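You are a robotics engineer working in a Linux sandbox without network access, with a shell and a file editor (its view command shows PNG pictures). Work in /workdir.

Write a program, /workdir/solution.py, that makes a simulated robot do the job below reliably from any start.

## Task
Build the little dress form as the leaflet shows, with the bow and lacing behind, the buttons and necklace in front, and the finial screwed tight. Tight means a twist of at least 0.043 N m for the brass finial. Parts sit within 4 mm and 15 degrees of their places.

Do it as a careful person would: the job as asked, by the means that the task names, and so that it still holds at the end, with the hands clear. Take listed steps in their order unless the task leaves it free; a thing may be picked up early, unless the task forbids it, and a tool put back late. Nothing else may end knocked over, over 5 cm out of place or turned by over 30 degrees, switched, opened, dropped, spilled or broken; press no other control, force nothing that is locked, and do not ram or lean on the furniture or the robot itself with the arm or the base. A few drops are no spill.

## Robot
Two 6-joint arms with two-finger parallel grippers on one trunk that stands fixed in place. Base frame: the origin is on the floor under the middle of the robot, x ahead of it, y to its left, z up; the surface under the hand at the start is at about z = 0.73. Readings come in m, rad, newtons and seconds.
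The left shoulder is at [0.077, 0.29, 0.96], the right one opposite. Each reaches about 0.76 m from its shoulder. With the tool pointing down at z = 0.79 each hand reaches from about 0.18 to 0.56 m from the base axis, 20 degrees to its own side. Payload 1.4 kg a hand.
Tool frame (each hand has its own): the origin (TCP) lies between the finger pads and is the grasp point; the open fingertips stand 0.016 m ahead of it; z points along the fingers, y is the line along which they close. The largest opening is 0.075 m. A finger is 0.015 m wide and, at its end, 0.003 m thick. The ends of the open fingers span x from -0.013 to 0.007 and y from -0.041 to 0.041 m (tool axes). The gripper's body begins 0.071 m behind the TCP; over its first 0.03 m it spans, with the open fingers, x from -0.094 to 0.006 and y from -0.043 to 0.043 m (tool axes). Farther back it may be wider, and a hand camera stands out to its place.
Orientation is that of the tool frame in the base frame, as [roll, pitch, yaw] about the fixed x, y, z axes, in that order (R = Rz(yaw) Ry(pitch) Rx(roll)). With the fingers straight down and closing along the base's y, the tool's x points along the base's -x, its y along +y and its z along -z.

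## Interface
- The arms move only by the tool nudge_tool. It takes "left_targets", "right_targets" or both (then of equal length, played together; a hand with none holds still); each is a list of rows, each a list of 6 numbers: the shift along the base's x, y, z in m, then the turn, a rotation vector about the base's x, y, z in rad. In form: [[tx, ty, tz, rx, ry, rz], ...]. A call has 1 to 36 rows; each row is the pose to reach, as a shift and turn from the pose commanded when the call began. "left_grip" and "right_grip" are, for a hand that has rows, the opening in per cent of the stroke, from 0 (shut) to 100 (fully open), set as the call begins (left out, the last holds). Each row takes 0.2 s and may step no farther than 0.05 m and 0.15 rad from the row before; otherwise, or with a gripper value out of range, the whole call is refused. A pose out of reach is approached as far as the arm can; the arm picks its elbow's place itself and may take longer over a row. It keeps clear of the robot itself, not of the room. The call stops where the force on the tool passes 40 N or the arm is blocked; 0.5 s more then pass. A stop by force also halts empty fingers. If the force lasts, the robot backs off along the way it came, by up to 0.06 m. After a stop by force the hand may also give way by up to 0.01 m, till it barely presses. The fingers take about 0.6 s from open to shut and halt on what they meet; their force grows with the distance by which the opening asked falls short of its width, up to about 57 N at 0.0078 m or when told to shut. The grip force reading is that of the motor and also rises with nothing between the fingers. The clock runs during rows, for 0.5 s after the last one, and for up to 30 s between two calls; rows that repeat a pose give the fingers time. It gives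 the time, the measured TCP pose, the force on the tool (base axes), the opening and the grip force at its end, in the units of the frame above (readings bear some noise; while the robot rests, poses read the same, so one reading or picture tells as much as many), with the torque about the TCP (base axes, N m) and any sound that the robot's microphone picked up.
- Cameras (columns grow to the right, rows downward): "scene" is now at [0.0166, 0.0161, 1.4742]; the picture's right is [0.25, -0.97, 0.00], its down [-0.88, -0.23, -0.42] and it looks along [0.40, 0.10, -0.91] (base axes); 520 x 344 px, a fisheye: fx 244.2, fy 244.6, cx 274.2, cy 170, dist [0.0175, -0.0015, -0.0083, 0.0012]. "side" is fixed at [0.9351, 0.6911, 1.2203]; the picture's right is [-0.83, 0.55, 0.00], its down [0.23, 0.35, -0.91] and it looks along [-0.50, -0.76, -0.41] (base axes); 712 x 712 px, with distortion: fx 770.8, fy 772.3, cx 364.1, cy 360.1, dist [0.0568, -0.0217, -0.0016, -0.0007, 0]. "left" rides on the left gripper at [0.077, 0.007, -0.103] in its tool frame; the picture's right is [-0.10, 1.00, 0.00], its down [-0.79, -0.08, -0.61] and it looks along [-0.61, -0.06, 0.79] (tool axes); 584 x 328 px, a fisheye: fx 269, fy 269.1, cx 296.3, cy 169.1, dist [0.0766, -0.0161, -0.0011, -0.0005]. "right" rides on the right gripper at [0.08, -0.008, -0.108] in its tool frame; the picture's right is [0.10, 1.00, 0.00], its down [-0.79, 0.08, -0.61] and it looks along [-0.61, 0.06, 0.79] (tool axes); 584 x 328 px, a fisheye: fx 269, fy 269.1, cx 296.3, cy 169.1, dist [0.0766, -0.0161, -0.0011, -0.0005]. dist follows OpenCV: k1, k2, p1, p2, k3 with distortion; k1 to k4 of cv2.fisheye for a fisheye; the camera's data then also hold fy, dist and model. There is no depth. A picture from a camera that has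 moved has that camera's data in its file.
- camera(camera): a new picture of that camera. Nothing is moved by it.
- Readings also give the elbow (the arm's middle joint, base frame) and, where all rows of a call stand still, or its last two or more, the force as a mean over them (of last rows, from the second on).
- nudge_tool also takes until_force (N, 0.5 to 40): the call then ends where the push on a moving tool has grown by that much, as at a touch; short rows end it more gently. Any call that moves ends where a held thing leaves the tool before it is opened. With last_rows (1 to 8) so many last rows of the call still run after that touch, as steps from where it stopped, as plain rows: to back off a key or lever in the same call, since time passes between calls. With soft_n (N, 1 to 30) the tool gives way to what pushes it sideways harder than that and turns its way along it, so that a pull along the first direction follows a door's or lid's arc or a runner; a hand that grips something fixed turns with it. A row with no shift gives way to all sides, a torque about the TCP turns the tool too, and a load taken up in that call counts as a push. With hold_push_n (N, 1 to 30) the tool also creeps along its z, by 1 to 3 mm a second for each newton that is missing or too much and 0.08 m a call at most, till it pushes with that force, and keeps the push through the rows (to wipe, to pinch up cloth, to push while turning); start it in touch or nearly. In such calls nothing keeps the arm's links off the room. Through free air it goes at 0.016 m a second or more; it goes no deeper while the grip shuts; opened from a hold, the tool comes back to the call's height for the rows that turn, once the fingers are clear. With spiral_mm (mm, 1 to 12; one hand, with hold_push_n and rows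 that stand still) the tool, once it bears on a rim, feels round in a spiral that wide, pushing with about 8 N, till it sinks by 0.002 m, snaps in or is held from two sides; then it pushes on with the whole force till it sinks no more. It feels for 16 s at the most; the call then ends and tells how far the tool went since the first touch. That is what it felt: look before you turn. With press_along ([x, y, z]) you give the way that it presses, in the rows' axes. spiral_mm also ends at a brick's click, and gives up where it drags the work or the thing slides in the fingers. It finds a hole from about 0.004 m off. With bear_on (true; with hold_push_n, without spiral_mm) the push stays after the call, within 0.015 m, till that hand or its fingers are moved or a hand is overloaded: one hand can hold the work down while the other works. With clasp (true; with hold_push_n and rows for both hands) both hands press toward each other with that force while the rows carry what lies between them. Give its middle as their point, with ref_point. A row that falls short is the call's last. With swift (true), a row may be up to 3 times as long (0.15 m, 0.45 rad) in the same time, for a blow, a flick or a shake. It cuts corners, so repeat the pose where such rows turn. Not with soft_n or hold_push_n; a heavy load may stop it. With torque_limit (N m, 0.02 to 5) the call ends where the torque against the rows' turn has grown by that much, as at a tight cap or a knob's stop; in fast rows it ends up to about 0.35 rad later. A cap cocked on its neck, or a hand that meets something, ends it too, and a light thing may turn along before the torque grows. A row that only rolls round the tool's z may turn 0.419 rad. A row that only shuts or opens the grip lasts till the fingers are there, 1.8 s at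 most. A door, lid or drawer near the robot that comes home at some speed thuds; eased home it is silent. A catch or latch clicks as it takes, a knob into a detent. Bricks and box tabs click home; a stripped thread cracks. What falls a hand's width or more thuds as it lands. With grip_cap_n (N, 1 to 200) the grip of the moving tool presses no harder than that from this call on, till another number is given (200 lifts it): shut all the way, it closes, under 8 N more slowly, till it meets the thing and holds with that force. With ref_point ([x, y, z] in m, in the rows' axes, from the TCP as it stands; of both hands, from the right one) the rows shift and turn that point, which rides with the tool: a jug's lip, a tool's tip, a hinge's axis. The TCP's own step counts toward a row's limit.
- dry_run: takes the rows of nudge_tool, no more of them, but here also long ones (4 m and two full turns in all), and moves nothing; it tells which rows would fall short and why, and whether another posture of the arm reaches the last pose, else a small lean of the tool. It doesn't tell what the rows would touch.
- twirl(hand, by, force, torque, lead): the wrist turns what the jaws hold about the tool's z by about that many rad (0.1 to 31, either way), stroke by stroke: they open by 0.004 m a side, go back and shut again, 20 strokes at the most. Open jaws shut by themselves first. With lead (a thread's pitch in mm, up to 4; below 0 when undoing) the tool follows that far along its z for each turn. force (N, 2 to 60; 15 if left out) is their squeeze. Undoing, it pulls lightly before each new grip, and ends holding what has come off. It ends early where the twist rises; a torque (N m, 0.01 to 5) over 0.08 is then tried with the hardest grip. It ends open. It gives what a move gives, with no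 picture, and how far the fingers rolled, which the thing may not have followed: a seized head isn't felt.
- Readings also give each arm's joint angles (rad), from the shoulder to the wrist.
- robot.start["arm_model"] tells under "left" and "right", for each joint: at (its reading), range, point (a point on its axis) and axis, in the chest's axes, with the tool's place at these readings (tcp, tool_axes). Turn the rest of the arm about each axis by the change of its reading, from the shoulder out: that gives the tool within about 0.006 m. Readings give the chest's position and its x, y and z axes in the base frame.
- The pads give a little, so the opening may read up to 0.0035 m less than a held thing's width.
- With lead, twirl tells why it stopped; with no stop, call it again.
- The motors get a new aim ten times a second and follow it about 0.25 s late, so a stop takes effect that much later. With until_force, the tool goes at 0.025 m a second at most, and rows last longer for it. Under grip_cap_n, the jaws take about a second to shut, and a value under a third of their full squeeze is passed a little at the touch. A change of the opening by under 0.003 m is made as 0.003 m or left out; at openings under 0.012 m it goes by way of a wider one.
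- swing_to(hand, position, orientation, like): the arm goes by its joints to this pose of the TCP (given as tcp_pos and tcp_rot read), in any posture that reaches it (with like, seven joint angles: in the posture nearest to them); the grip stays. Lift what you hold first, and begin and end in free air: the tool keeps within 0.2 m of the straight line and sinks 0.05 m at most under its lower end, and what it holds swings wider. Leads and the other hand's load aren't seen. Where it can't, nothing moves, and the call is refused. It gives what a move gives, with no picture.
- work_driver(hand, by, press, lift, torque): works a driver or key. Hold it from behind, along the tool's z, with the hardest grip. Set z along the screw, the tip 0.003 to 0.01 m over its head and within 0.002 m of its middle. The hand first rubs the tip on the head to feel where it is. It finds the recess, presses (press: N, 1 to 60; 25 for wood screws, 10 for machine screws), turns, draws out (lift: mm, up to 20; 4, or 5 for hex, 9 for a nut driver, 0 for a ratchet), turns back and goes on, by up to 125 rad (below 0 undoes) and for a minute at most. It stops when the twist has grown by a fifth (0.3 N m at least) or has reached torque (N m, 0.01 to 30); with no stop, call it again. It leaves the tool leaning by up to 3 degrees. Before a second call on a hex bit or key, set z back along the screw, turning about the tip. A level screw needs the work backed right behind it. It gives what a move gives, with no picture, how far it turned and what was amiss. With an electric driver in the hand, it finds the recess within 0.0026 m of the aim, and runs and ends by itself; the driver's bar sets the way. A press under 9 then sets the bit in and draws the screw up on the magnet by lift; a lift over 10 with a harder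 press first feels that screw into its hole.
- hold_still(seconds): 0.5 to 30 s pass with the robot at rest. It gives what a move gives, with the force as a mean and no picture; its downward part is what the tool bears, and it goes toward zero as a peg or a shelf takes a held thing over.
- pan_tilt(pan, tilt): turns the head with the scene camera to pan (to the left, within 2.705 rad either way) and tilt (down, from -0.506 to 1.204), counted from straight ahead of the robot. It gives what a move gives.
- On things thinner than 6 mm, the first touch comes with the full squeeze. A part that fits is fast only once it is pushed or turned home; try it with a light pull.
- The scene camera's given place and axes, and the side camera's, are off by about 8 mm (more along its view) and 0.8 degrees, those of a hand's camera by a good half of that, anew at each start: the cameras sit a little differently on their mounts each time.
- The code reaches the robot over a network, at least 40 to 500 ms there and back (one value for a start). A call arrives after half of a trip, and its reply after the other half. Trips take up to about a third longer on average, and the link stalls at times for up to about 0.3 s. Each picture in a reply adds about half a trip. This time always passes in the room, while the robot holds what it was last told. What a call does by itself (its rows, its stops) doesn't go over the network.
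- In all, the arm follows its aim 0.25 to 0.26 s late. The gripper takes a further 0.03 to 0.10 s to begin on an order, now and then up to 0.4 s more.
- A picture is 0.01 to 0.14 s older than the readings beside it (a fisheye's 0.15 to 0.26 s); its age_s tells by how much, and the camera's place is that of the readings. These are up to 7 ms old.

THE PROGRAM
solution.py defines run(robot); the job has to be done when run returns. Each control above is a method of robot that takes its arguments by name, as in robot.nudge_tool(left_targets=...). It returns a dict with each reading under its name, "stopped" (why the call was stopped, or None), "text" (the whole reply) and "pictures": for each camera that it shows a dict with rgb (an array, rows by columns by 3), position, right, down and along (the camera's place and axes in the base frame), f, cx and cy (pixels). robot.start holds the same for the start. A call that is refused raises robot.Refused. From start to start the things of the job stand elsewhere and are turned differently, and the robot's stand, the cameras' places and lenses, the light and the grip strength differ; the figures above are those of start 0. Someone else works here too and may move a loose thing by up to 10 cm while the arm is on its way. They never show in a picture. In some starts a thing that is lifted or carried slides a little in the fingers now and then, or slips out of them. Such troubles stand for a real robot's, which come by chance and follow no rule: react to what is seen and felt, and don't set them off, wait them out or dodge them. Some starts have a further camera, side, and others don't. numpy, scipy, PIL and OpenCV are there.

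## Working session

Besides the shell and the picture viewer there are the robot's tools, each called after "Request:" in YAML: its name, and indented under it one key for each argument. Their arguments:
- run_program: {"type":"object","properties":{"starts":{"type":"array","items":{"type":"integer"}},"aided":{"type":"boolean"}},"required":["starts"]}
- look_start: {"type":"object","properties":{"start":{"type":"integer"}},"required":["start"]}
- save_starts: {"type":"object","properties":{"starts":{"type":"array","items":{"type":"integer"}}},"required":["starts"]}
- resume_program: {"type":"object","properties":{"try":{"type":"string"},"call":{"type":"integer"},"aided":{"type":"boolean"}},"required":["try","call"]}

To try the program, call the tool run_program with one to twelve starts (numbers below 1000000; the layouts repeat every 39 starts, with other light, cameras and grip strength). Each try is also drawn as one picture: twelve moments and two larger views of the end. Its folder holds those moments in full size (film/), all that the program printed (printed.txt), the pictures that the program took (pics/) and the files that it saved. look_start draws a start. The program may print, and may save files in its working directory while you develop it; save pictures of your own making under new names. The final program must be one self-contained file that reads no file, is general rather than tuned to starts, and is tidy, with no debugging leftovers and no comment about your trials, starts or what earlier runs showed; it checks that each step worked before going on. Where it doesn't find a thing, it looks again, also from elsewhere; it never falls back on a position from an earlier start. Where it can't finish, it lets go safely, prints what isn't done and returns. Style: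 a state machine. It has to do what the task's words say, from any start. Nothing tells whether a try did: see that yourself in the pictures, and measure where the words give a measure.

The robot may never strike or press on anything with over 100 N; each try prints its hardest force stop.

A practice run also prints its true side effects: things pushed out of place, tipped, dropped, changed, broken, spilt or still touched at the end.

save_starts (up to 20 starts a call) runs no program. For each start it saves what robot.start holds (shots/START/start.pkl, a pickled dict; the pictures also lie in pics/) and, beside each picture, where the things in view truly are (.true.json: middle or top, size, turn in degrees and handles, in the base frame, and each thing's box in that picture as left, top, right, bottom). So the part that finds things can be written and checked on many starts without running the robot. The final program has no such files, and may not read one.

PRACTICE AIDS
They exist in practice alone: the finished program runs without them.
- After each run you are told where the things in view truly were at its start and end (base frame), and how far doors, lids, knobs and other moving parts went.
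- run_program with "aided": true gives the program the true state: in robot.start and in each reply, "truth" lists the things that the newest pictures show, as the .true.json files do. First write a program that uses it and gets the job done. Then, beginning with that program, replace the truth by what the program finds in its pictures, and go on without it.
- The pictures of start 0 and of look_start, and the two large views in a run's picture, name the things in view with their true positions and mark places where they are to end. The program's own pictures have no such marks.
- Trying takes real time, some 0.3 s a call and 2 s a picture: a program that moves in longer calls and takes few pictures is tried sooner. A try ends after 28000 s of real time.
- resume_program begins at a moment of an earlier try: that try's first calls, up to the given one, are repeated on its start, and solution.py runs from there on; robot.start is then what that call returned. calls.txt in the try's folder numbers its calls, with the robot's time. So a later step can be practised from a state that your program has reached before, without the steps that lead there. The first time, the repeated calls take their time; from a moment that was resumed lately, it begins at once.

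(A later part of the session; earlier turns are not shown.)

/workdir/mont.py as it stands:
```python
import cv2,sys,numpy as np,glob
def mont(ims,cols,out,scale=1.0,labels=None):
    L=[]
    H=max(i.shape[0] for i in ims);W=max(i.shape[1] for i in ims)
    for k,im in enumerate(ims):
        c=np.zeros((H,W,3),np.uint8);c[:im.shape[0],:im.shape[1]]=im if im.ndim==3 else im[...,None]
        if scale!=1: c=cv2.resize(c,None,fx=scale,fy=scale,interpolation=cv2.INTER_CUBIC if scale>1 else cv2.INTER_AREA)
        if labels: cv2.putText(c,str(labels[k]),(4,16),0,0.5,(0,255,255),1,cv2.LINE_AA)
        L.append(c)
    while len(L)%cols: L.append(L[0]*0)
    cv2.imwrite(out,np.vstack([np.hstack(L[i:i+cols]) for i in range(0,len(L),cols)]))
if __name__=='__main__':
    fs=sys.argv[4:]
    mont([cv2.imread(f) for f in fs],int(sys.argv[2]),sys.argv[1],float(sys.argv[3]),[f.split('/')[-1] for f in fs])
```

```bash
cd /workdir; cat dev/x_full.py dev/logged.py dev/resume.sh dev/build.sh dev/util.py; ls runs/026_start1 | head -40
```

```text
import sys as _sys
_TN={'cast foot':'foot','turned column':'column','large skirt hoop':'large hoop','middle skirt hoop':'middle hoop','small skirt hoop':'small hoop','hip block':'hip','corset block':'corset','bust block':'bust','neck piece':'neck','brass finial':'finial','teal project board':'board'}
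_OFF={'hip':-.005,'corset':.0026,'bust':.0033}
_SNAP=None
_run=run;_D={}
def _note(*a):
    f=_D.setdefault('f',None) or _D.__setitem__('f',open('notes.txt','w')) or _D['f']
    r=_D['robot'];print(f"[{r.n} t{_D['rig'].reading['t']:.0f} c{_time.process_time():.0f}]",*a,file=f,flush=True)
def _plain(b): return dict(b.__dict__,posture={h:tuple(p) for h,p in b.posture.items()})
def _truth_errors(b,r):
    T={_TN[t['name']]:t for t in r.last.get('truth',[]) or [] if t['name'] in _TN};o=[]
    for n in b.parts():
        if n in T and (b.parent[n]!='board' or n==_D.get('name') or n=='foot'):
            t=T[n];F=b.place(n);h=HEIGHT[n]+(0 if n=='finial' else .008 if n=='neck' else .011)
            c=carry(F,np.array([0,-_OFF.get(n,0),h/2]));e=(c-np.array(t['centre']))*1000
            y=wrap(np.degrees(yaw_of(F))-t['yaw'],360 if n in FACED else 90)
            o.append(f"{n[:3]}({e[0]:.1f},{e[1]:.1f},{e[2]:.1f}|{y:.0f}|{lean_of(F)*57.3:.0f}/{t['tilt']})")
    return ' '.join(o[:1]+o[1:][-3:])
def _wrap(owner,name,after=None,before=None):
    f=getattr(owner,name)
    def g(*a,**k):
        if before: before(*a,**k)
        x=f(*a,**k)
        if after: after(x,*a,**k)
        return x
    setattr(owner,name,g)
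def _looked(v,rig,hand,skip=()):
    b=rig.belief;want=[n for n in v.seen if n in (hand,'board',_D.get('name')) or (n in ORDER and b.parent[n]!='board')]
    bad=[n for n in v.seen if n not in want and v.seen[n].support<.5 and v.seen[n].points>25]
    _note('look',hand[0],' '.join(f'{n[:3]}:{v.seen[n].support:.2f}/{v.seen[n].closeness:.2f}/{v.seen[n].points}' for n in want[:2]+want[2:][-3:]+bad),'||',_truth_errors(b,_D['robot']))
    _pickle.dump((_D['robot'].n,hand,_plain(b)),_D['bf']);_D['bf'].flush()
def _state(name):
    def before(s):
        m=s.move;extra=''
        if name=='fetch':
            _D['name']=m.name;T=s.belief.place(m.name)@m.turn@m.grasp
            extra=f"{m.name} {m.hand} ease {m.ease:.2f} tilt {np.degrees(np.arctan2(-T[2,0],-T[2,2])):.0f} skew {np.degrees(wrap(yaw_of(m.turn),np.pi/2)):.0f} "+('seat' if m.spot is None else f'spot {m.spot[:2,3]*1000} lean {lean_of(m.spot)*57.3:.0f}')
        if name=='recover': extra=str(s.setback)+' @'+' < '.join(f'{x.name}:{x.lineno}' for x in _traceback.extract_tb(s.setback.__traceback__)[:0:-1])
        _note('STATE',name,extra)
        if name=='decide':
            _pickle.dump(dict(belief=_plain(s.belief),aims=s.rig.aims,tight=s.tight,last_places=s.last_places,start=_D['start']),open(f"snap_{_D['robot'].n:04d}.pkl",'wb'))
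    return before
def _hooks():
    me=_sys.modules[__name__] if __name__ in _sys.modules else None
    G=type('G',(),{'__getattr__':lambda s,k:globals()[k],'__setattr__':lambda s,k,v:globals().__setitem__(k,v)})()
    _wrap(Rig,'look',_looked)
    _wrap(Rig,'glide',lambda x,rig,hand,*tools,**k:_note('glide',hand[0],'miss',miss_of(rig.belief,hand,tools[-1])*1000,gap(tools[-1],rig.belief.place(hand))[3:]*57.3))
    _wrap(Rig,'travel',lambda x,rig,hand,goal,*a,**k:_note('travel',hand[0],'off',(rig.belief.joints(hand)-goal)*57.3))
    _wrap(Rig,'grip',lambda x,rig,hand,o:_note('grip',hand[0],f'{o*1000:.0f} -> {rig.width(hand)*1000:.1f}'))
    _wrap(G,'read_twist',lambda x,rig,*a:_note('twist',x*57.3,f'wind {wind_up(x)*57.3:.1f} thread {thread_left(rig.belief)*1000:.1f}',[(t['name'][:3],t['yaw']) for t in _D['robot'].last.get('truth',[]) or [] if 'hoop' in t['name'] or 'bust' in t['name'] or 'foot' in t['name'] or 'neck' in t['name']]))
    _wrap(G,'socket_yaw',lambda x,*a:_note('socket',x[0]*57.3,x[1]))
    _wrap(G,'watch',lambda x,*a,**k:_note('watch',x))
    _wrap(G,'calibrate',lambda x,*a,**k:_note('calibrate',x))
    for n in ('find_board','survey','search','decide','fetch','stage','put_aside','fit','take_finial','screw','inspect','straighten','recover','finish'): _wrap(Builder,n,before=_state(n))
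def run(robot):
    robot=_D['robot']=Logged(robot);_D['bf']=open('beliefs.pkl','wb');_hooks()
    _D['start']=robot.start;snap=_pickle.load(open(_SNAP,'rb')) if _SNAP else None
    if snap: now=robot.start;robot.start=_D['start']=dict(now,pictures=snap['start']['pictures'])
    builder=Builder(robot);_D['rig']=rig=builder.rig
    if snap:
        robot.start=snap['start'];rig.blank=Rig(robot).blank
        rig.belief.__dict__=dict(snap['belief'],posture={h:Posture(*p) for h,p in snap['belief']['posture'].items()})
        rig.aims=snap['aims'];builder.tight=snap['tight'];builder.last_places=snap['last_places'];builder.find_board=builder.decide
    try: builder.run()
    except Exception: _traceback.print_exc(file=_sys.stdout)

import pickle as _pickle, time as _time, traceback as _traceback
np.set_printoptions(precision=1,suppress=True,linewidth=190)
class Logged:
    def __init__(s,robot):
        s._r=robot;s.start=robot.start;s.Refused=robot.Refused;s._f=open('log.pkl','wb');s.n=0;s.truth={};s._put('start',{},robot.start)
    def _put(s,name,k,r):
        _pickle.dump((name,k,r),s._f);s._f.flush();s.last=r
        for t in r.get('truth',[]) or []: s.truth[t['name']]=t
    def __getattr__(s,name):
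        def call(**k):
            r=getattr(s._r,name)(**k);s.n+=1;s._put(name,k,r);return r
        return call
#!/bin/bash
# resume.sh run snapnumber : builds a solution that goes on from that snapshot; prints the call to resume at
cd /workdir; bash dev/build.sh x_full.py; f=$(printf "/workdir/runs/%s/snap_%04d.pkl" $1 $2); ls $f
sed -i "s#^_SNAP=None#_SNAP='$f'#" solution.py; grep -n . runs/$1/calls.txt | sed -n "$(($2-3)),$(($2+3))p"
#!/bin/bash
# build.sh [tail ...]: core.py from src; with tails also a logging solution.py
cd /workdir; cat src/*.py > core.py
if [ $# -gt 0 ]; then (cd dev; cat ../core.py logged.py "$@") > solution.py; fi
import sys; sys.path.insert(0,'/workdir')
import core
from core import *
import pickle, time
from mont import mont
np.set_printoptions(precision=2,suppress=True,linewidth=190)
TN={'cast foot':'foot','turned column':'column','large skirt hoop':'large hoop','middle skirt hoop':'middle hoop','small skirt hoop':'small hoop','hip block':'hip','corset block':'corset','bust block':'bust','neck piece':'neck','brass finial':'finial','teal project board':'board'}
OFF={'hip':-.005,'corset':.0026,'bust':.0033}
def tpose(t):
    n=TN[t['name']];y=np.radians(t['yaw']);o=OFF.get(n,0)
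    if n=='board': return pose(rot(UP*y),[*t['centre'][:2],.739])
    if n=='finial' and t['tilt']>60:
        R=rot(UP*y)@rot([0,np.pi/2,0]);return pose(R,np.array(t['centre'])-R[:,2]*.011)
    return pose(rot(UP*y),[t['centre'][0]-o*np.sin(y),t['centre'][1]+o*np.cos(y),t['foot_top_z'][0]])
def readlog(path):
    L=[]
    with open(path,'rb') as f:
        while True:
            try: x=pickle.load(f)
            except EOFError: break
            if isinstance(x,list): L+=x
            else: L.append(x)
    return L
def old_views(run):
    """views of the hand cameras in an old log, with the truth at that time"""
    L=readlog(f'/workdir/runs/{run}/log.pkl');post={};T={};out=[]
    for name,k,r in L:
        if 't' in r:
            for h in SIDE:
                q=np.array(r[h+'_joint angles'])[JOINTS_READ]
                sense=np.clip(post[h].sense+(q-post[h].q)/.004,-1,1) if h in post else np.zeros(6)
                post[h]=Posture(q,sense,r[h+'_width'])
        now=set()
        for t in r.get('truth',[]):
            if t['name'] in TN: T[TN[t['name']]]=t;now.add(TN[t['name']])
        if name=='camera' and k['camera'] in SIDE:
            v=View(k['camera'],r['pictures'][k['camera']],post);v.truth=dict(T);v.now=now;v.tag=r.get('tag','');out.append(v)
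    return out
def dots(im,uv,col,s):
    for u in uv:
        if np.all(np.abs(u)<5000): cv2.circle(im,tuple(int(round(((a+.5)*s-.5)*8)) for a in u),int(5+s),col,-1,cv2.LINE_AA,3)
def overlay(b,v,s=1.5,names=None,mask=False,gamma=.7):
    im=cv2.resize((255*(v.image[:,:,::-1]/255.)**gamma).astype(np.uint8),None,fx=s,fy=s,interpolation=cv2.INTER_CUBIC)
    v.aim(b);fr={n:b.place(n) for n in b.parts()}
    if mask:
        m=cv2.resize(v.covered,im.shape[1::-1]);im[cv2.morphologyEx(m,cv2.MORPH_GRADIENT,np.ones((2,2),np.uint8))>0]=(255,0,255)
    for n in names or ['board',v.hand]+b.parts():
        if n is None: continue
        t=Trace(v,b,n);t.drop_hidden(v,fr)
        if len(t)<3: continue
        t.link(b,b.motion(v.camera));t.measure(v,3);w=t.match(np.zeros(len(b.cov)),.8)[1]
        dots(im,t.pixels[w>.5],(0,255,0),s);dots(im,t.pixels[w<=.5],(0,0,255),s)
    return im
def brief(seen): return ' '.join(f'{n[:3]}:{s.support:.2f}/{s.points}' for n,s in seen.items())
def err(A,B): return gap(A,B)*np.r_[[1000]*3,[57.3]*3]
class Fake:
    def __init__(s,st): s.start=st
    def camera(s,camera): return s.start
class End(BaseException): pass
class Replay:
    class Refused(Exception): pass
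    def __init__(s,run): s.L=readlog(f'/workdir/runs/{run}/log.pkl');s.start=s.L[0][2];s.i=0;s.truth={};s.off=0;s._t(s.start)
    def _t(s,r):
        for t in r.get('truth',[]) or []: s.truth[TN.get(t['name'],t['name'])]=t
    def __getattr__(s,name):
        def call(**k):
            s.i+=1
            if s.i>=len(s.L): raise End('log ends')
            n,kk,r=s.L[s.i]
            if n!=name or k.get('camera')!=kk.get('camera'): raise End(f'diverged at {s.i}: {name} {k.get("camera")} vs {n} {kk.get("camera")}')
            s._t(r);return r
        return call
def survey_of(run):
    """belief after the head pictures, hand views and truth of a survey log"""
    L=readlog(f'/workdir/runs/{run}/log.pkl');f=Fake(L[0][2]);rig=Rig(f);b=rig.belief;V=[];T={}
    for name,k,r in L:
        for t in r.get('truth',[]) or []: T.setdefault(TN.get(t['name'],t['name']),t)
        if 't' in r:
            rig.reading=r
            for h in SIDE:
                q=rig.angles(h);b.move_arm(h,Posture(q,sense_after(b.posture[h].sense,[q-b.posture[h].q])[-1],rig.width(h)))
        if name=='camera':
            f.start=r;v=rig.picture(k['camera'])
            if v.hand: V.append(v)
            elif not V: find_board(b,v)
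            if len(V)==10: break
    return b,V,T
import glob,os
SURVEYS=sorted(os.path.basename(p) for p in glob.glob('/workdir/runs/02[34]_*'))
def crop(b,v,point,half=40,s=4,names=(),gamma=.8):
    """enlarged crop round a world point, with the outlines of some things"""
    v.aim(b);u=v.pixels(point);M=np.array([[s,0,(half-u[0])*s],[0,s,(half-u[1])*s]])
    im=cv2.warpAffine((255*(v.image[:,:,::-1]/255.)**gamma).astype(np.uint8),M,(2*half*s,)*2,flags=cv2.INTER_CUBIC)
    fr={n:b.place(n) for n in b.parts()}
    for n in names:
        if n not in b.value: continue
        t=Trace(v,b,n);t.drop_hidden(v,fr)
        if len(t)<3: continue
        t.link(b,b.motion(v.camera));t.measure(v,3);w=t.match(np.zeros(len(b.cov)),.8)[1]
        for p,ww in zip(t.pixels,w): cv2.circle(im,tuple(np.round((M@np.r_[p,1])*8).astype(int)),9,(0,255,0) if ww>.5 else (0,0,255),-1,cv2.LINE_AA,3)
    return im
def unplain(d):
    b=object.__new__(Belief);b.__dict__=dict(d,posture={h:Posture(*p) for h,p in d['posture'].items()});return b
def looks_of(run):
    """{call number: (belief after the look, view)} of a full run"""
    L=readlog(f'/workdir/runs/{run}/log.pkl');out={}
    for n,hand,d in readlog(f'/workdir/runs/{run}/beliefs.pkl'):
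        b=unplain(d);v=View(hand,L[n][2]['pictures'][hand],b.posture);v.truth={TN[t['name']]:t for t in L[n][2].get('truth',[]) or [] if t['name'] in TN};out[n]=(b,v)
    return out
beliefs.pkl
calls.txt
film
film.png
log.pkl
notes.txt
pics
printed.txt
snap_0028.pkl
snap_0045.pkl
snap_0068.pkl
snap_0097.pkl
snap_0120.pkl
snap_0146.pkl
snap_0169.pkl
snap_0195.pkl
snap_0228.pkl
snap_0237.pkl
snap_0247.pkl
snap_0257.pkl
solution.py
```

```bash
cd /workdir; cat src/50_vision.py
```

```text
# ---------------------------------------------------------------------------------------
# Pictures, and how their edges correct the belief.
# ---------------------------------------------------------------------------------------

class Lens:
    """A fisheye lens."""

    def __init__(self, picture):
        self.focal = np.array([picture["f"], picture["fy"]])
        self.centre = np.array([picture["cx"], picture["cy"]])
        self.size = np.array(picture["rgb"].shape[1::-1])
        self.bend = np.r_[picture["dist"][::-1], 1.0]

    def pixels(self, points):
        aside = np.hypot(points[..., 0], points[..., 1]) + 1e-9
        angle = np.minimum(np.arctan2(aside, points[..., 2]), 1.4)
        scale = angle * np.polyval(self.bend, angle**2) / aside
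        return points[..., :2] * scale[..., None] * self.focal + self.centre

    def rays(self, pixels):
        flat = (pixels - self.centre) / self.focal
        angle = bent = length(flat) + 1e-9
        for _ in range(8):
            angle = bent / np.polyval(self.bend, np.minimum(angle, 1.4) ** 2)
        return np.concatenate([flat * (np.sin(angle) / bent)[..., None], np.cos(angle)[..., None]], -1)

    def shows(self, pixels, border=4):
        inside = ((pixels > border) & (pixels < self.size - 1 - border)).all(-1)
        return inside & (length(pixels - self.centre) < 1.08 * self.focal[0] - border)


def sample(image, pixels, method=cv2.INTER_LINEAR):
    """An image's values at pixels of any leading shape."""
    flat = pixels.reshape(-1, 2).astype(np.float32)
    padded = np.resize(flat, (len(flat) // 512 + 1, 512, 2))
    values = cv2.remap(image, padded, None, method, borderMode=cv2.BORDER_REPLICATE)
    return values.reshape((-1,) + image.shape[2:])[:len(flat)].reshape(pixels.shape[:-1] + image.shape[2:])


def hand_outline(width):
    """Corners (tool frame) of the convex pieces of a hand that its own camera sees."""
    root = [(6, 0, -70), (6, 26, -70), (6, 26, -52), (-2, 26, -39), (-60, 0, -45)]
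    pieces = [MM * np.array([(8, y, z) for y in (-58, 0, 58) for z in (-66, -100)])]
    for side, (pad, back) in FINGER_EDGES.items():
        for piece in (pad + back[:3], pad[2:] + back[2:] + root):
            pieces.append((MM * np.array(piece) + (0, width / 2, 0)) * (1, side, 1))
    return pieces


class View:
    """One picture, with the arms' readings at that time."""

    def __init__(self, source, picture, postures):
        self.hand = source if source in SIDE else None
        self.camera = source + " camera"
        self.image, self.lens = picture["rgb"].astype(np.float32), Lens(picture)
        self.postures = dict(postures)
        self.frame = self.covered = self.balls = None

    def aim(self, belief):
        """Works out where the camera was and what the robot itself hides."""
        self.frame = belief.place(self.camera)
        self.covered = np.zeros(self.image.shape[:2], np.uint8)
        if self.hand:
            to_camera = invert(belief.value[self.camera])
            for piece in hand_outline(self.postures[self.hand].width):
                corners = self.lens.pixels(carry(to_camera, piece))
                cv2.fillConvexPoly(self.covered, cv2.convexHull(corners.round().astype(np.int32)), 1)
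            self.covered = cv2.dilate(self.covered, np.ones((7, 7), np.uint8))
        self.balls = np.vstack([placed_balls(belief, hand) for hand in SIDE if hand != self.hand])

    def pixels(self, points):
        return self.lens.pixels(carry(invert(self.frame), points))

    def shows(self, pixels):
        return self.lens.shows(pixels) & (sample(self.covered, pixels, cv2.INTER_NEAREST) == 0)

    def sees(self, points):
        """Which points are in the picture and not behind the robot."""
        free, eye = self.shows(self.pixels(points)), self.frame[:3, 3]
        free[free] = ~behind_balls(points[free], eye, self.balls) & ~behind_chest(points[free], eye)
        return free


def placed_balls(belief, hand, q=None):
    q = belief.joints(hand) if q is None else q
    centres, radii = arm_balls(SIDE[hand], q, hand_balls(belief.posture[hand].width))
    return np.c_[centres + belief.arm_shift(hand), radii]


def behind_balls(points, eye, balls):
    rays, centres = points - eye, balls[:, :3] - eye
    along = unit(rays) @ centres.T
    aside = dot(centres, centres) - along**2
    return ((aside < (balls[:, 3] + 2 * MM) ** 2) & (along > 0) & (along < length(rays)[:, None])).any(1)


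CHEST_MIDDLE, CHEST_HALF = np.array([0.035, 0.0, 0.825]), np.array([0.125, 0.43, 0.032])


def behind_chest(points, eye):
    ends = (CHEST_MIDDLE + np.outer([-1, 1], CHEST_HALF + 0.01) - eye)[:, None] / (points - eye + 1e-9)
    enter, leave = ends.min(0).max(-1), ends.max(0).min(-1)
    return (enter < leave) & (enter < 1) & (leave > 0)


class Trace:
    """A thing's visible contour in a view, and the edges found across it."""

    def __init__(self, view, belief, name, frame=None):
        self.name, self.own = name, name == view.hand
        self.frame = belief.place(name) if frame is None else frame
        shape = finger_shape(view.postures[name].width) if self.own else SHAPES[name]
        eye = view.frame[:3, 3]
        own_eye = carry(invert(self.frame), eye)
        contour = shape.contour(own_eye)
        points = carry(self.frame, contour.points)
        scale = view.lens.focal[0] / length(points - eye)
        shown = np.diff(np.floor(np.cumsum(contour.spacing * scale / 2.5)), prepend=-1) > 0
        self.whole = shown.sum()
        if not self.own:
            shown[shown] = view.sees(points[shown])
        if shape.rows is not None and shown.any():
            shown[shown] = ~shape.hides(contour.points[shown], own_eye)
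        self.index = np.flatnonzero(shown)
        self.points, self.kind, self.scale = points[shown], contour.kind[shown], scale[shown]
        self.normals = contour.normals[shown] @ self.frame[:3, :3].T
        self.pixels = view.pixels(self.points)
        along = view.pixels(self.points + 1e-4 * np.cross(self.normals, unit(eye - self.points)))
        outward = (view.pixels(self.points + 1e-4 * self.normals) - self.pixels) / 1e-4
        self.across = unit(along - self.pixels)[:, ::-1] * (1, -1)
        gain = dot(self.across, outward)
        self.across *= np.sign(gain)[:, None]
        push = self.normals * abs(gain)[:, None]
        self.slopes = np.c_[push, np.cross(self.points - self.frame[:3, 3], push), self.kind == OUTLINE]
        self.offsets = self.strength = self.motion = None

    def __len__(self):
        return len(self.points)

    def keep(self, chosen):
        for field in ("index", "points", "kind", "scale", "normals", "pixels", "across", "slopes"):
            setattr(self, field, getattr(self, field)[chosen])

    def drop_hidden(self, view, frames):
        for name, frame in frames.items():
            if name != self.name and len(self):
                back = invert(frame)
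                self.keep(~SHAPES[name].hides(carry(back, self.points), carry(back, view.frame[:3, 3])))

    def link(self, belief, camera_motion):
        """Notes how the thing moves before the camera with each number of the belief."""
        self.motion = belief.motion(self.name) - camera_motion
        self.motion[:3] -= skew(self.frame[:3, 3]) @ self.motion[3:]

    def spread(self, cov):
        """By how many pixels the contour may be off."""
        slopes = self.slopes[:, :6]
        return np.sqrt(dot(slopes @ (self.motion @ cov @ self.motion.T), slopes).mean())

    def measure(self, view, reach):
        """Finds the four strongest edges across each point, within reach pixels."""
        half = np.maximum(WIRE_RADIUS * self.scale, 1.0)
        extra = 3 + (min(half.max(), 8) if WIRE in self.kind else 0)
        steps = np.arange(-round(2 * (reach + extra)), round(2 * (reach + extra)) + 1) / 2
        line = self.pixels[:, None] + steps[:, None] * self.across[:, None]
        aside = self.across[:, None, ::-1] * (1, -1)
        colours = sum(sample(view.image, line + k * aside, cv2.INTER_CUBIC) for k in (-1, 0, 1)).clip(0) / 3
        response = rim_response(colours, reach) if RIM in self.kind else edge_response(colours)
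        if self.name == "finial":
            response[self.kind == OUTLINE] = brass_response(colours[self.kind == OUTLINE])
        if WIRE in self.kind:
            wires = self.kind == WIRE
            response[wires] = wire_response(colours[wires], half[wires])
        peaks = (response > np.roll(response, 1, 1)) & (response >= np.roll(response, -1, 1))
        peaks = np.where(peaks & (abs(steps) <= reach) & (self.own | view.shows(line)), response, 0)
        best, row = np.argsort(-peaks, 1)[:, :4].clip(1, len(steps) - 2), np.arange(len(self))[:, None]
        before, top, after = (response[row, best + k] for k in (-1, 0, 1))
        between = (before - after) / (2 * np.minimum(before - 2 * top + after, -1e-9))
        self.offsets = steps[best] + between.clip(-0.5, 0.5) / 2
        self.strength = peaks[row, best].clip(0, 1) ** 2

    def match(self, step, sigma):
        """Each point's offset to its edge and how well it matches, after a step of the belief."""
        return match(self.offsets, self.strength, self.slopes[:, :6] @ (self.motion @ step), sigma)

    def evidence(self, step, sigma):
        """Information matrix and vector on the belief, allowing for faults of the shape."""
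        offsets, weights = self.match(step, sigma)
        weights = weights * np.where(self.kind == CREASE, 0.4, 1) / (0.7 * sigma) ** 2
        matrix, vector = self.slopes.T @ (self.slopes * weights[:, None]), self.slopes.T @ (weights * offsets)
        blur = 0.1 * MM + 0.12 / self.scale.mean()
        turn = blur / max(length(self.points - self.frame[:3, 3]).mean(), 0.02)
        soften = np.linalg.inv(np.eye(7) + matrix * np.r_[[blur] * 3, [turn] * 3, 0.35] ** 2)
        return self.motion.T @ (soften @ matrix)[:6, :6] @ self.motion, self.motion.T @ (soften @ vector)[:6]

    def support(self, step):
        """The share of the outline that lies on edges of the picture."""
        firm = self.kind != CREASE
        return self.match(step, 0.8)[1][firm].sum() / 0.87 / max(firm.sum(), 1)

    def closeness(self, step):
        """A stricter measure than support, to tell like shapes and poses apart."""
        misses = self.offsets - (self.slopes[:, :6] @ (self.motion @ step))[:, None]
        return (self.strength * np.exp(-0.5 * (misses / 0.6) ** 2)).max(1).mean()


def smooth(profiles, sigma, order=0):
    return ndimage.gaussian_filter1d(profiles, sigma, axis=1, order=order, mode="nearest")


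def edge_response(colours):
    """Contrast along colour profiles with two samples a pixel; 1 is a clear edge."""
    light = (colours / 255) ** 1.9
    return 9 * length(smooth(light, 1.5, 1)) / (smooth(light.mean(-1), 6) + 0.012)


def rim_response(colours, reach):
    """Like edge_response, but only for a step from the teal baize out to the wooden rim."""
    logs, red = np.log(colours + 12), (colours[..., 0] / 255) ** 1.65
    warming = 20 * smooth(logs[..., 0] - logs[..., 1:].mean(-1), 2, 1)
    brightening = 8 * smooth(red, 1.5, 1) / (smooth(red, 6) + 0.01)
    if reach > 5:
        return np.minimum(2 * warming, 2 * smooth(brightening, 1.5))
    return brightening * (smooth(warming, 3) > 0.2)


def hues(colours):
    """How much warmer than green, and how much yellower than blue, colours are."""
    return -np.diff(np.log(colours + 15), axis=-1)


def brass_response(colours):
    """Like edge_response, but for a step out of brass, which highlights and shadows don't make."""
    return 20 * length((-smooth(hues(colours), 2, 1)).clip(0))


def wire_response(colours, half):
    """How much each place looks like the middle of a brass wire that is 2 * half pixels wide."""
    yellow = (colours[..., 0] - 0.9 * colours[..., 2]) / (smooth(colours.mean(-1), 8) + 15)
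    slope = smooth(yellow, 1.5, 1)
    places, half = np.arange(slope.shape[1]), np.round(2 * half[:, None]).astype(int)
    rise, fall = (np.take_along_axis(slope, (places + way * half).clip(0, places[-1]), 1) for way in (-1, 1))
    return 25 * np.sqrt(rise.clip(0) * (-fall).clip(0))


def match(offsets, strength, expected, sigma):
    """Picks, softly, among each point's edges those near where they are expected."""
    liking = strength * np.exp(-0.5 * ((offsets - expected[..., None]) / sigma) ** 2)
    total = liking.sum(-1)
    return (liking * offsets).sum(-1) / (total + 1e-12), total / (total + 0.15)


def best_start(traces, cov, widths):
    """The step of the belief that fits best, out of many fits from random beginnings."""
    stride = 1 + sum(map(len, traces)) // 350
    slopes = np.vstack([trace.slopes[:, :6] @ trace.motion for trace in traces])[::stride]
    offsets = np.vstack([trace.offsets for trace in traces])[::stride]
    strength = np.vstack([trace.strength for trace in traces])[::stride]
    variances, axes = np.linalg.eigh(cov)
    root = axes * np.sqrt(variances.clip(0))
    basis = root @ np.linalg.svd(slopes @ root, full_matrices=False)[2][:10].T
    effect = slopes @ basis
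    tries = np.random.default_rng(0).normal(size=(48, basis.shape[1])) * np.linspace(0, 1.5, 48)[:, None]
    for width in widths:
        found, weights = match(offsets, strength, tries @ effect.T, width)
        weighted = effect.T * weights[:, None] * stride / (2 * width) ** 2
        tries = np.linalg.solve(np.eye(basis.shape[1]) + weighted @ effect, weighted @ found[..., None])[..., 0]
    fit = match(offsets, strength, tries @ effect.T, widths[-1])[1].sum(1) * stride
    return basis @ tries[np.argmax(0.5 * fit - 0.5 * dot(tries, tries))]


Sighting = namedtuple("Sighting", "support closeness points share")
SUPPORT_NEEDED = 0.5


def traces_of(belief, view, names):
    view.aim(belief)
    frames, camera_motion = {name: belief.place(name) for name in belief.parts()}, belief.motion(view.camera)
    traces = [Trace(view, belief, name) for name in names]
    for trace in traces:
        trace.drop_hidden(view, frames)
        trace.link(belief, camera_motion)
    return [trace for trace in traces if len(trace) >= 8]


def fit_edges(belief, view, names):
    """One Kalman update by the edges of some things.  Those that don't show are left out."""
    before, prior = belief.copy(), belief.cov
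    cov, moved, seen = prior, np.zeros(len(prior)), {}

    def solve(traces, step, width):
        matrix, vector = np.zeros_like(prior), np.zeros(len(prior))
        for trace in traces:
            more_matrix, more_vector = trace.evidence(step, width)
            matrix, vector = matrix + more_matrix, vector + more_vector
        weight = np.eye(len(prior)) + prior @ matrix
        return np.linalg.solve(weight, prior @ vector - moved), weight

    for rounds_left in (3, 2, 1, 0):
        traces = traces_of(belief, view, names)
        if not traces:
            break
        spreads = [trace.spread(cov) for trace in traces]
        for trace, spread in zip(traces, spreads):
            trace.measure(view, min(3.5 * spread + 2.5, 70))
        spread, step = max(spreads), np.zeros(len(prior))
        width = max(spread / 7, 0.7)
        if spread > 1.2:
            step = best_start(traces, cov, np.geomspace(max(0.6 * spread, width), width, 6))
        for factor in (1.5, 1.2, 1.0):
            step, weight = solve(traces, step, factor * width)
        last = rounds_left == 0 or (rounds_left < 3 and spread < 1.5)
        if last:
            seen = {t.name: Sighting(t.support(step), t.closeness(step), len(t), len(t) / t.whole) for t in traces}
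            traces = [trace for trace in traces if seen[trace.name].support > SUPPORT_NEEDED]
            if not traces:
                break
            step, weight = solve(traces, step, width)
        belief.correct(step)
        moved, cov = moved + step, np.linalg.solve(weight, prior)
        if last:
            belief.cov = (cov + cov.T) / 2
            return seen
    belief.restore(before)
    return seen


def mean_support(seen):
    points = sum(sighting.points for sighting in seen.values())
    return sum(sighting.support * sighting.points for sighting in seen.values()) / max(points, 1)


def track(belief, view, skip=()):
    """Corrects the belief by a view.  Returns how well each thing was seen where it should be.

    The hand's own fingers come first, then the board with all that is known to stand on it,
    which tells where the camera is, and then each thing whose place is in doubt.
    """
    for hand, posture in view.postures.items():
        belief.move_arm(hand, posture)
    seen = {}
    if view.hand and view.postures[view.hand].width > 0.025:
        seen |= fit_edges(belief, view, [view.hand])
    families, board_motion = {}, belief.motion("board")
    firm = ["board"]
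    for trace in traces_of(belief, view, [name for name in belief.parts() if name not in skip]):
        trace.link(belief, board_motion)
        root = belief.root(trace.name)
        if belief.parent[root] == "board" and trace.spread(belief.cov) < 2:
            firm.append(trace.name)
        else:
            families.setdefault(root, []).append(trace.name)
    shaken = belief.copy()
    found = fit_edges(belief, view, firm)
    if view.hand and found and mean_support(found) < 0.6:
        shaken.shake_arm(view.hand, 5)
        again = fit_edges(shaken, view, firm)
        if mean_support(again) > max(mean_support(found) + 0.15, 0.6):
            belief.restore(shaken)
            found = again
    for names in families.values():
        found |= fit_edges(belief, view, names)
    view.aim(belief)
    return seen | found
```

```bash
cd /workdir; cat src/60_room.py; cat src/34_parts.py; sed -n 1,34p src/32_tables.py | cut -c1-150
```

```text
# ---------------------------------------------------------------------------------------
# The room, as far as a moving hand has to keep clear of it, and paths through it.
# ---------------------------------------------------------------------------------------

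LEAFLET_HALF, LEAFLET_FOOT, LEAFLET_TOP = 0.28, np.array([0.17, -0.009]), np.array([0.3, 0.26])
PART_TOP = 0.047
CLOSE_WORK = 4 * MM
TRAVEL_GAP = 14 * MM
STACK_PADDING = 6 * MM
WORK_JOINT_ROOM = 0.08
JOINT_REACH = np.array([0.45, 0.45, 0.45, 0.3, 0.22, 0.12])


def distance_chart(shape):
    """The distance from a part, by height (from -0.1 m) and radius, in cells of half a mm."""
    z, r = np.mgrid[-200:300, :340] * 0.5 * MM
    radius = np.interp(z, shape.rows[:, 0], shape.rows[:, 1:3].max(1) + abs(shape.rows[:, 3]) / 2)
    points = shape.edges[:, :3]
    corners = np.c_[length(points[:, :2]), points[:, 2]][points[:, 2] <= shape.body_height]
    filled = ((r <= radius) & (z >= 0) & (z <= shape.rows[-1, 0])).astype(np.uint8)
    if WIRE in shape.edges[:, 12]:
        hull = cv2.convexHull((np.vstack([corners, corners * (0, 1)]) / (0.5 * MM) + (0, 200)).astype(np.int32))
        cv2.fillConvexPoly(filled, hull, 1)
    outside, inside = (ndimage.distance_transform_edt(mask) for mask in (1 - filled, filled))
    return ((outside - inside) * 0.5 * MM).astype(np.float32)


def part_balls(name):
    """Balls that fill a part, in its own frame."""
    height, radius = HEIGHT[name], RADIUS[name]
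    size = min(radius, height / 2) + 2 * MM
    ring = radius - size + 3 * MM
    angle = np.linspace(0, 2 * np.pi, 1 + int(2 * np.pi * ring / size), endpoint=False)
    levels = [height / 2] if 2 * size > height else [size - 3 * MM, height - size + 3 * MM]
    return np.array([(r * np.cos(a), r * np.sin(a), z, size) for z in levels
                     for r, a in [(0, 0)] + [(ring, a) for a in angle if ring > 4 * MM]])


CHARTS = {name: distance_chart(SHAPES[name]) for name in ORDER}
PART_BALLS = {name: part_balls(name) for name in ORDER}


def moved_balls(frame, balls):
    return np.c_[carry(frame, balls[:, :3]), balls[:, 3]]


def box_gap(points, middle, half):
    beyond = abs(points - middle) - half
    return length(beyond.clip(0)) + beyond.max(-1).clip(None, 0)


def part_gap(name, frame, points):
    local = carry(invert(frame), points)
    return sample(CHARTS[name], np.stack([length(local[..., :2]), local[..., 2] + 0.1], -1) / (0.5 * MM))


def ball_gap(points, balls):
    squares = dot(points, points)[..., None] - 2 * points @ balls[:, :3].T + dot(balls[:, :3], balls[:, :3])
    return (np.sqrt(squares.clip(0)) - balls[:, 3]).min(-1)


class Room:
    """The obstacles of one arm.

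    Its fingers and its load may come CLOSE_WORK nearer to the board and to the parts named in
    close; other built parts get a wider berth.  As long as a part is missing, all that could
    hold it counts as an obstacle.
    """

    def __init__(self, belief, hand, width=None, close=(), without=(), other=True):
        self.belief, self.hand, self.close = belief, hand, close
        self.to_board = invert(belief.place("board"))
        self.riders = hand_balls(belief.posture[hand].width if width is None else width)
        held = belief.held(hand)
        if held and held not in without:
            self.riders = np.vstack([self.riders, moved_balls(belief.value[held], PART_BALLS[held])])
        self.frames = {name: belief.place(name) for name in belief.parts()
                       if name != held and name not in without}
        self.floor = 0.0 if len(belief.parts()) == len(ORDER) else PART_TOP
        self.balls = placed_balls(belief, OTHER[hand]) if other else None

    def gaps(self, q):
        """How far the arm is from the nearest obstacle, for any stack of joint angles."""
        centres, radii = arm_balls(SIDE[self.hand], q, self.riders)
        centres = centres + self.belief.arm_shift(self.hand)
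        allowed = np.zeros(len(radii))
        allowed[:2 * len(FINGER_BALLS)] = CLOSE_WORK
        allowed[2 * len(FINGER_BALLS) + len(HAND_BALLS):len(self.riders)] = 3 * CLOSE_WORK
        local = carry(self.to_board, centres)
        half = np.r_[BOARD_HALF, BOARD_THICKNESS]
        ground = np.minimum(local[..., 2] + BOARD_THICKNESS, box_gap(local, -BOARD_THICKNESS * UP, half))
        face = unit(LEAFLET_TOP - LEAFLET_FOOT)[::-1] * (-1, 1)
        leaflet = np.max([(local[..., 1:] - LEAFLET_FOOT) @ face, abs(local[..., 0]) - LEAFLET_HALF,
                          local[..., 2] - LEAFLET_TOP[1]], 0)
        gaps = [ground - self.floor + allowed, leaflet, box_gap(centres, CHEST_MIDDLE, CHEST_HALF),
                length(centres[..., :2]) - 0.09]
        if self.balls is not None:
            gaps.append(ball_gap(centres, self.balls) - 0.015)
        for name, frame in self.frames.items():
            padding = STACK_PADDING if self.belief.parent[name] in ORDER else 0.0
            gaps.append(part_gap(name, frame, centres) + (allowed if name in self.close else -padding))
        return (np.min(gaps, 0) - radii).min(-1)

    def joint_room(self, q):
        return joint_room(q - self.belief.value[self.hand][:6])

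    def fits(self, tools, joint_margin):
        """The joint angles for each tool pose, and its gap to the obstacles (-1 out of reach)."""
        q = self.belief.solve(self.hand, tools)
        gaps, reached = np.full(q.shape[:-1], -1.0), self.joint_room(q) > joint_margin
        if reached.any():
            gaps[reached] = np.concatenate([self.gaps(part) for part in np.array_split(
                q[reached], 1 + reached.sum() // 300)])
        return q, gaps

    def path(self, goal, margin=TRAVEL_GAP):
        """Joint angles at close steps on a short free way to the goal, or None."""
        start = self.belief.joints(self.hand)
        ends = np.array([start, goal])
        end_gaps = self.gaps(ends)

        def free(q):
            away = length((q[:, None] - ends) * JOINT_REACH)
            return self.gaps(q) > np.minimum((end_gaps - 1 * MM + 0.1 * away).min(-1), margin)

        nodes = np.vstack([ends, self._waypoints(ends)])
        nodes = nodes[np.r_[True, True, free(nodes[2:])]]
        costs = length((nodes[:, None] - nodes) * JOINT_REACH) + 0.02
        checked = set()
        for _ in range(400):
            before = csgraph.dijkstra(costs, indices=1, return_predecessors=True)[1]
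            route = [0]
            while route[-1] > 1 or len(route) == 1:
                route.append(before[route[-1]])
            if route[-1] < 0:
                break
            for a, b in zip(route, route[1:]):
                if (a, b) not in checked and not free(joint_line(nodes[a], nodes[b], 0.012)).all():
                    costs[a, b] = costs[b, a] = 0
                    break
                checked.add((a, b))
            else:
                legs = [joint_line(nodes[a], nodes[b], 0.004) for a, b in zip(route, route[1:])]
                return np.vstack([start] + legs)
        return None

    def _waypoints(self, ends):
        tools = shift(self.belief.arm_shift(self.hand)) @ forward(SIDE[self.hand], ends).tool
        raised = [shift(rise * UP) @ tools @ shift(-back * UP)
                  for rise, back in ((0.03, 0), (0.07, 0), (0.03, 0.05), (0.1, 0.06), (0, 0.1))]
        random = np.random.default_rng(0)
        between = ends[0] + random.random((90, 1)) * (ends[1] - ends[0])
        between += random.random((90, 1)) * (0.35 * random.normal(size=(90, 6)) - [0, 0.55, 0.1, -0.2, 0, 0])
        nodes = np.vstack([self.belief.solve(self.hand, np.concatenate(raised)), between])
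        return nodes[self.joint_room(nodes) > WORK_JOINT_ROOM]


def joint_line(start, end, step):
    count = 1 + int(length((end - start) * JOINT_REACH) / step)
    return start + np.arange(1, count + 1)[:, None] / count * (end - start)


def tool_line(start, end, step=2 * MM):
    """Poses at close steps from one to the other, the first left out."""
    change = gap(start, end)
    count = 1 + int(max(length(change[:3]), 0.15 * length(change[3:])) / step)
    return nudged(start, np.arange(1, count + 1)[:, None] / count * change)


BOARD_TOP, BOARD_THICKNESS = 0.739, 0.009
BOARD_HALF, BAIZE_HALF = np.array([0.43, 0.165]), np.array([0.42, 0.155])

ORDER = list(LOFTS)
FACED = ("hip", "corset", "bust")
HEIGHT = {name: MM * (18 if name == "neck" else rows[-1][0]) for name, rows in LOFTS.items()}
RADIUS = {name: MM * (CAGES[name][2][0] if name in CAGES else max(row[1] for row in rows))
          for name, rows in LOFTS.items()}


def part_shape(name):
    shape = Shape(LOFTS[name])
    if name not in ("neck", "finial"):
        shape.with_peg(HEIGHT[name] / MM, *PEG)
    return shape.with_cage(*CAGES[name]) if name in CAGES else shape


def board_shape():
    shape = Shape()
    for out in np.array([(1, 0, 0), (0, 1, 0), (-1, 0, 0), (0, -1, 0)]):
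        half, along = np.r_[BAIZE_HALF, 0] / MM, np.cross(UP, out)
        shape.with_line([out * half + way * along * (half - 12) for way in (-1, 1)], out, UP, RIM, 8.0)
    return shape


def finger_shape(width):
    shape = Shape()
    for side, edges in FINGER_EDGES.items():
        pad, back = (np.add(edge, (0, width / MM / 2, 0)) * (1, side, 1) for edge in edges)
        shape.with_line(pad, (0, -side, 0), (0.6, 0, -0.8))
        shape.with_line(back, (0, side, 0), (0.6, 0, -0.8))
        shape.with_line([pad[0], back[0]], (0.8, 0, 0.6), (0.6, 0, -0.8), step=1.0)
    return shape


SHAPES = {name: part_shape(name) for name in ORDER} | {"board": board_shape()}


PEG = (4.5, 11.0, 1.5)
PEG_RISE = PEG[1] * MM
WIRE_RADIUS = 1.4 * MM
HUB = [(0, 10.35), (22, 10.35)]
LOFTS = {
    "foot": [(0, 46.7), (5.8, 46.9), (9.7, 35), (13, 17.5), (16, 13.5)],
    "column": [(0, 12.9), (2.3, 12.9), (5.3, 11.1), (13.6, 10.7), (18.8, 13.3), (22.4, 11.2),
               (26.8, 10.1), (29.3, 11.8), (30, 11.8)],
    "large hoop": HUB,
    "middle hoop": HUB,
    "small hoop": HUB,
    "hip": [(0, 28.2, 22.3, 2.8), (5.4, 29.1, 23.9, 3.2), (13.5, 27.3, 22.2, 2.8),
            (21.7, 22.7, 17.8, 1.1), (28, 19.1, 14.6, 0.4)],
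    "corset": [(0, 18.9, 14.5, 0.3), (8.8, 16.8, 13, 1.1), (20.9, 20.3, 15.8, -0.1),
               (32, 23.8, 18.9, -2.6)],
    "bust": [(0, 23.7, 18.8, -2.2), (4.9, 24.1, 20, -3.1), (12.6, 25.5, 18.4, -1.7),
             (19.3, 27.7, 16.1, -0.4), (24.8, 28.4, 13.6, 0.3), (31.2, 17.3, 11.3, 0.3),
             (34, 9.7, 10.3, 0.1)],
    "neck": [(0, 10.6), (6.3, 10.1), (12.8, 10.5), (15.2, 11.4), (18, 11.3), (18.1, 2.8),
             (24.7, 2.8), (26.3, 1.9)],
    "finial": [(0, 8.75), (10.2, 8.75), (10.4, 4.9), (13.9, 8), (17.8, 6.9), (22, 1.6)],
}
CAGES = {
    "large hoop": ((65.3, 2.7), (60.3, 13.2), (68.7, 58.2, 0.6, 21.6, 6.5)),
    "middle hoop": ((54.2, 2.7), (48.7, 13.2), (57.4, 46.1, 0.6, 21.6, 6.5)),
    "small hoop": ((42.1, 2.7), (35, 13.2), (46.1, 31.2, 0.6, 21.6, 6.5)),
}
# The pad's edge and the back edge of each shut finger, from the tip on, in the tool frame.
FINGER_EDGES = {
    1: ([(5, 0.3, 16.2), (-5.5, 0.3, 17), (-17.3, 0.1, 3), (-35.3, 1.3, -16.9)],
        [(5.8, 2.7, 15.9), (5.6, 5.4, 2), (5.7, 7.8, -11.4), (5.7, 17.2, -33.7)]),
    -1: ([(4.9, 0.3, 15.9), (-5.1, 0.3, 15.6), (-18, 0.3, 1.6), (-35.3, 1.4, -17.7)],
         [(5.8, 2.7, 16), (5.8, 5.2, 2.1), (5.9, 7.5, -11.3), (6.1, 15, -30.3)]),
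}
```

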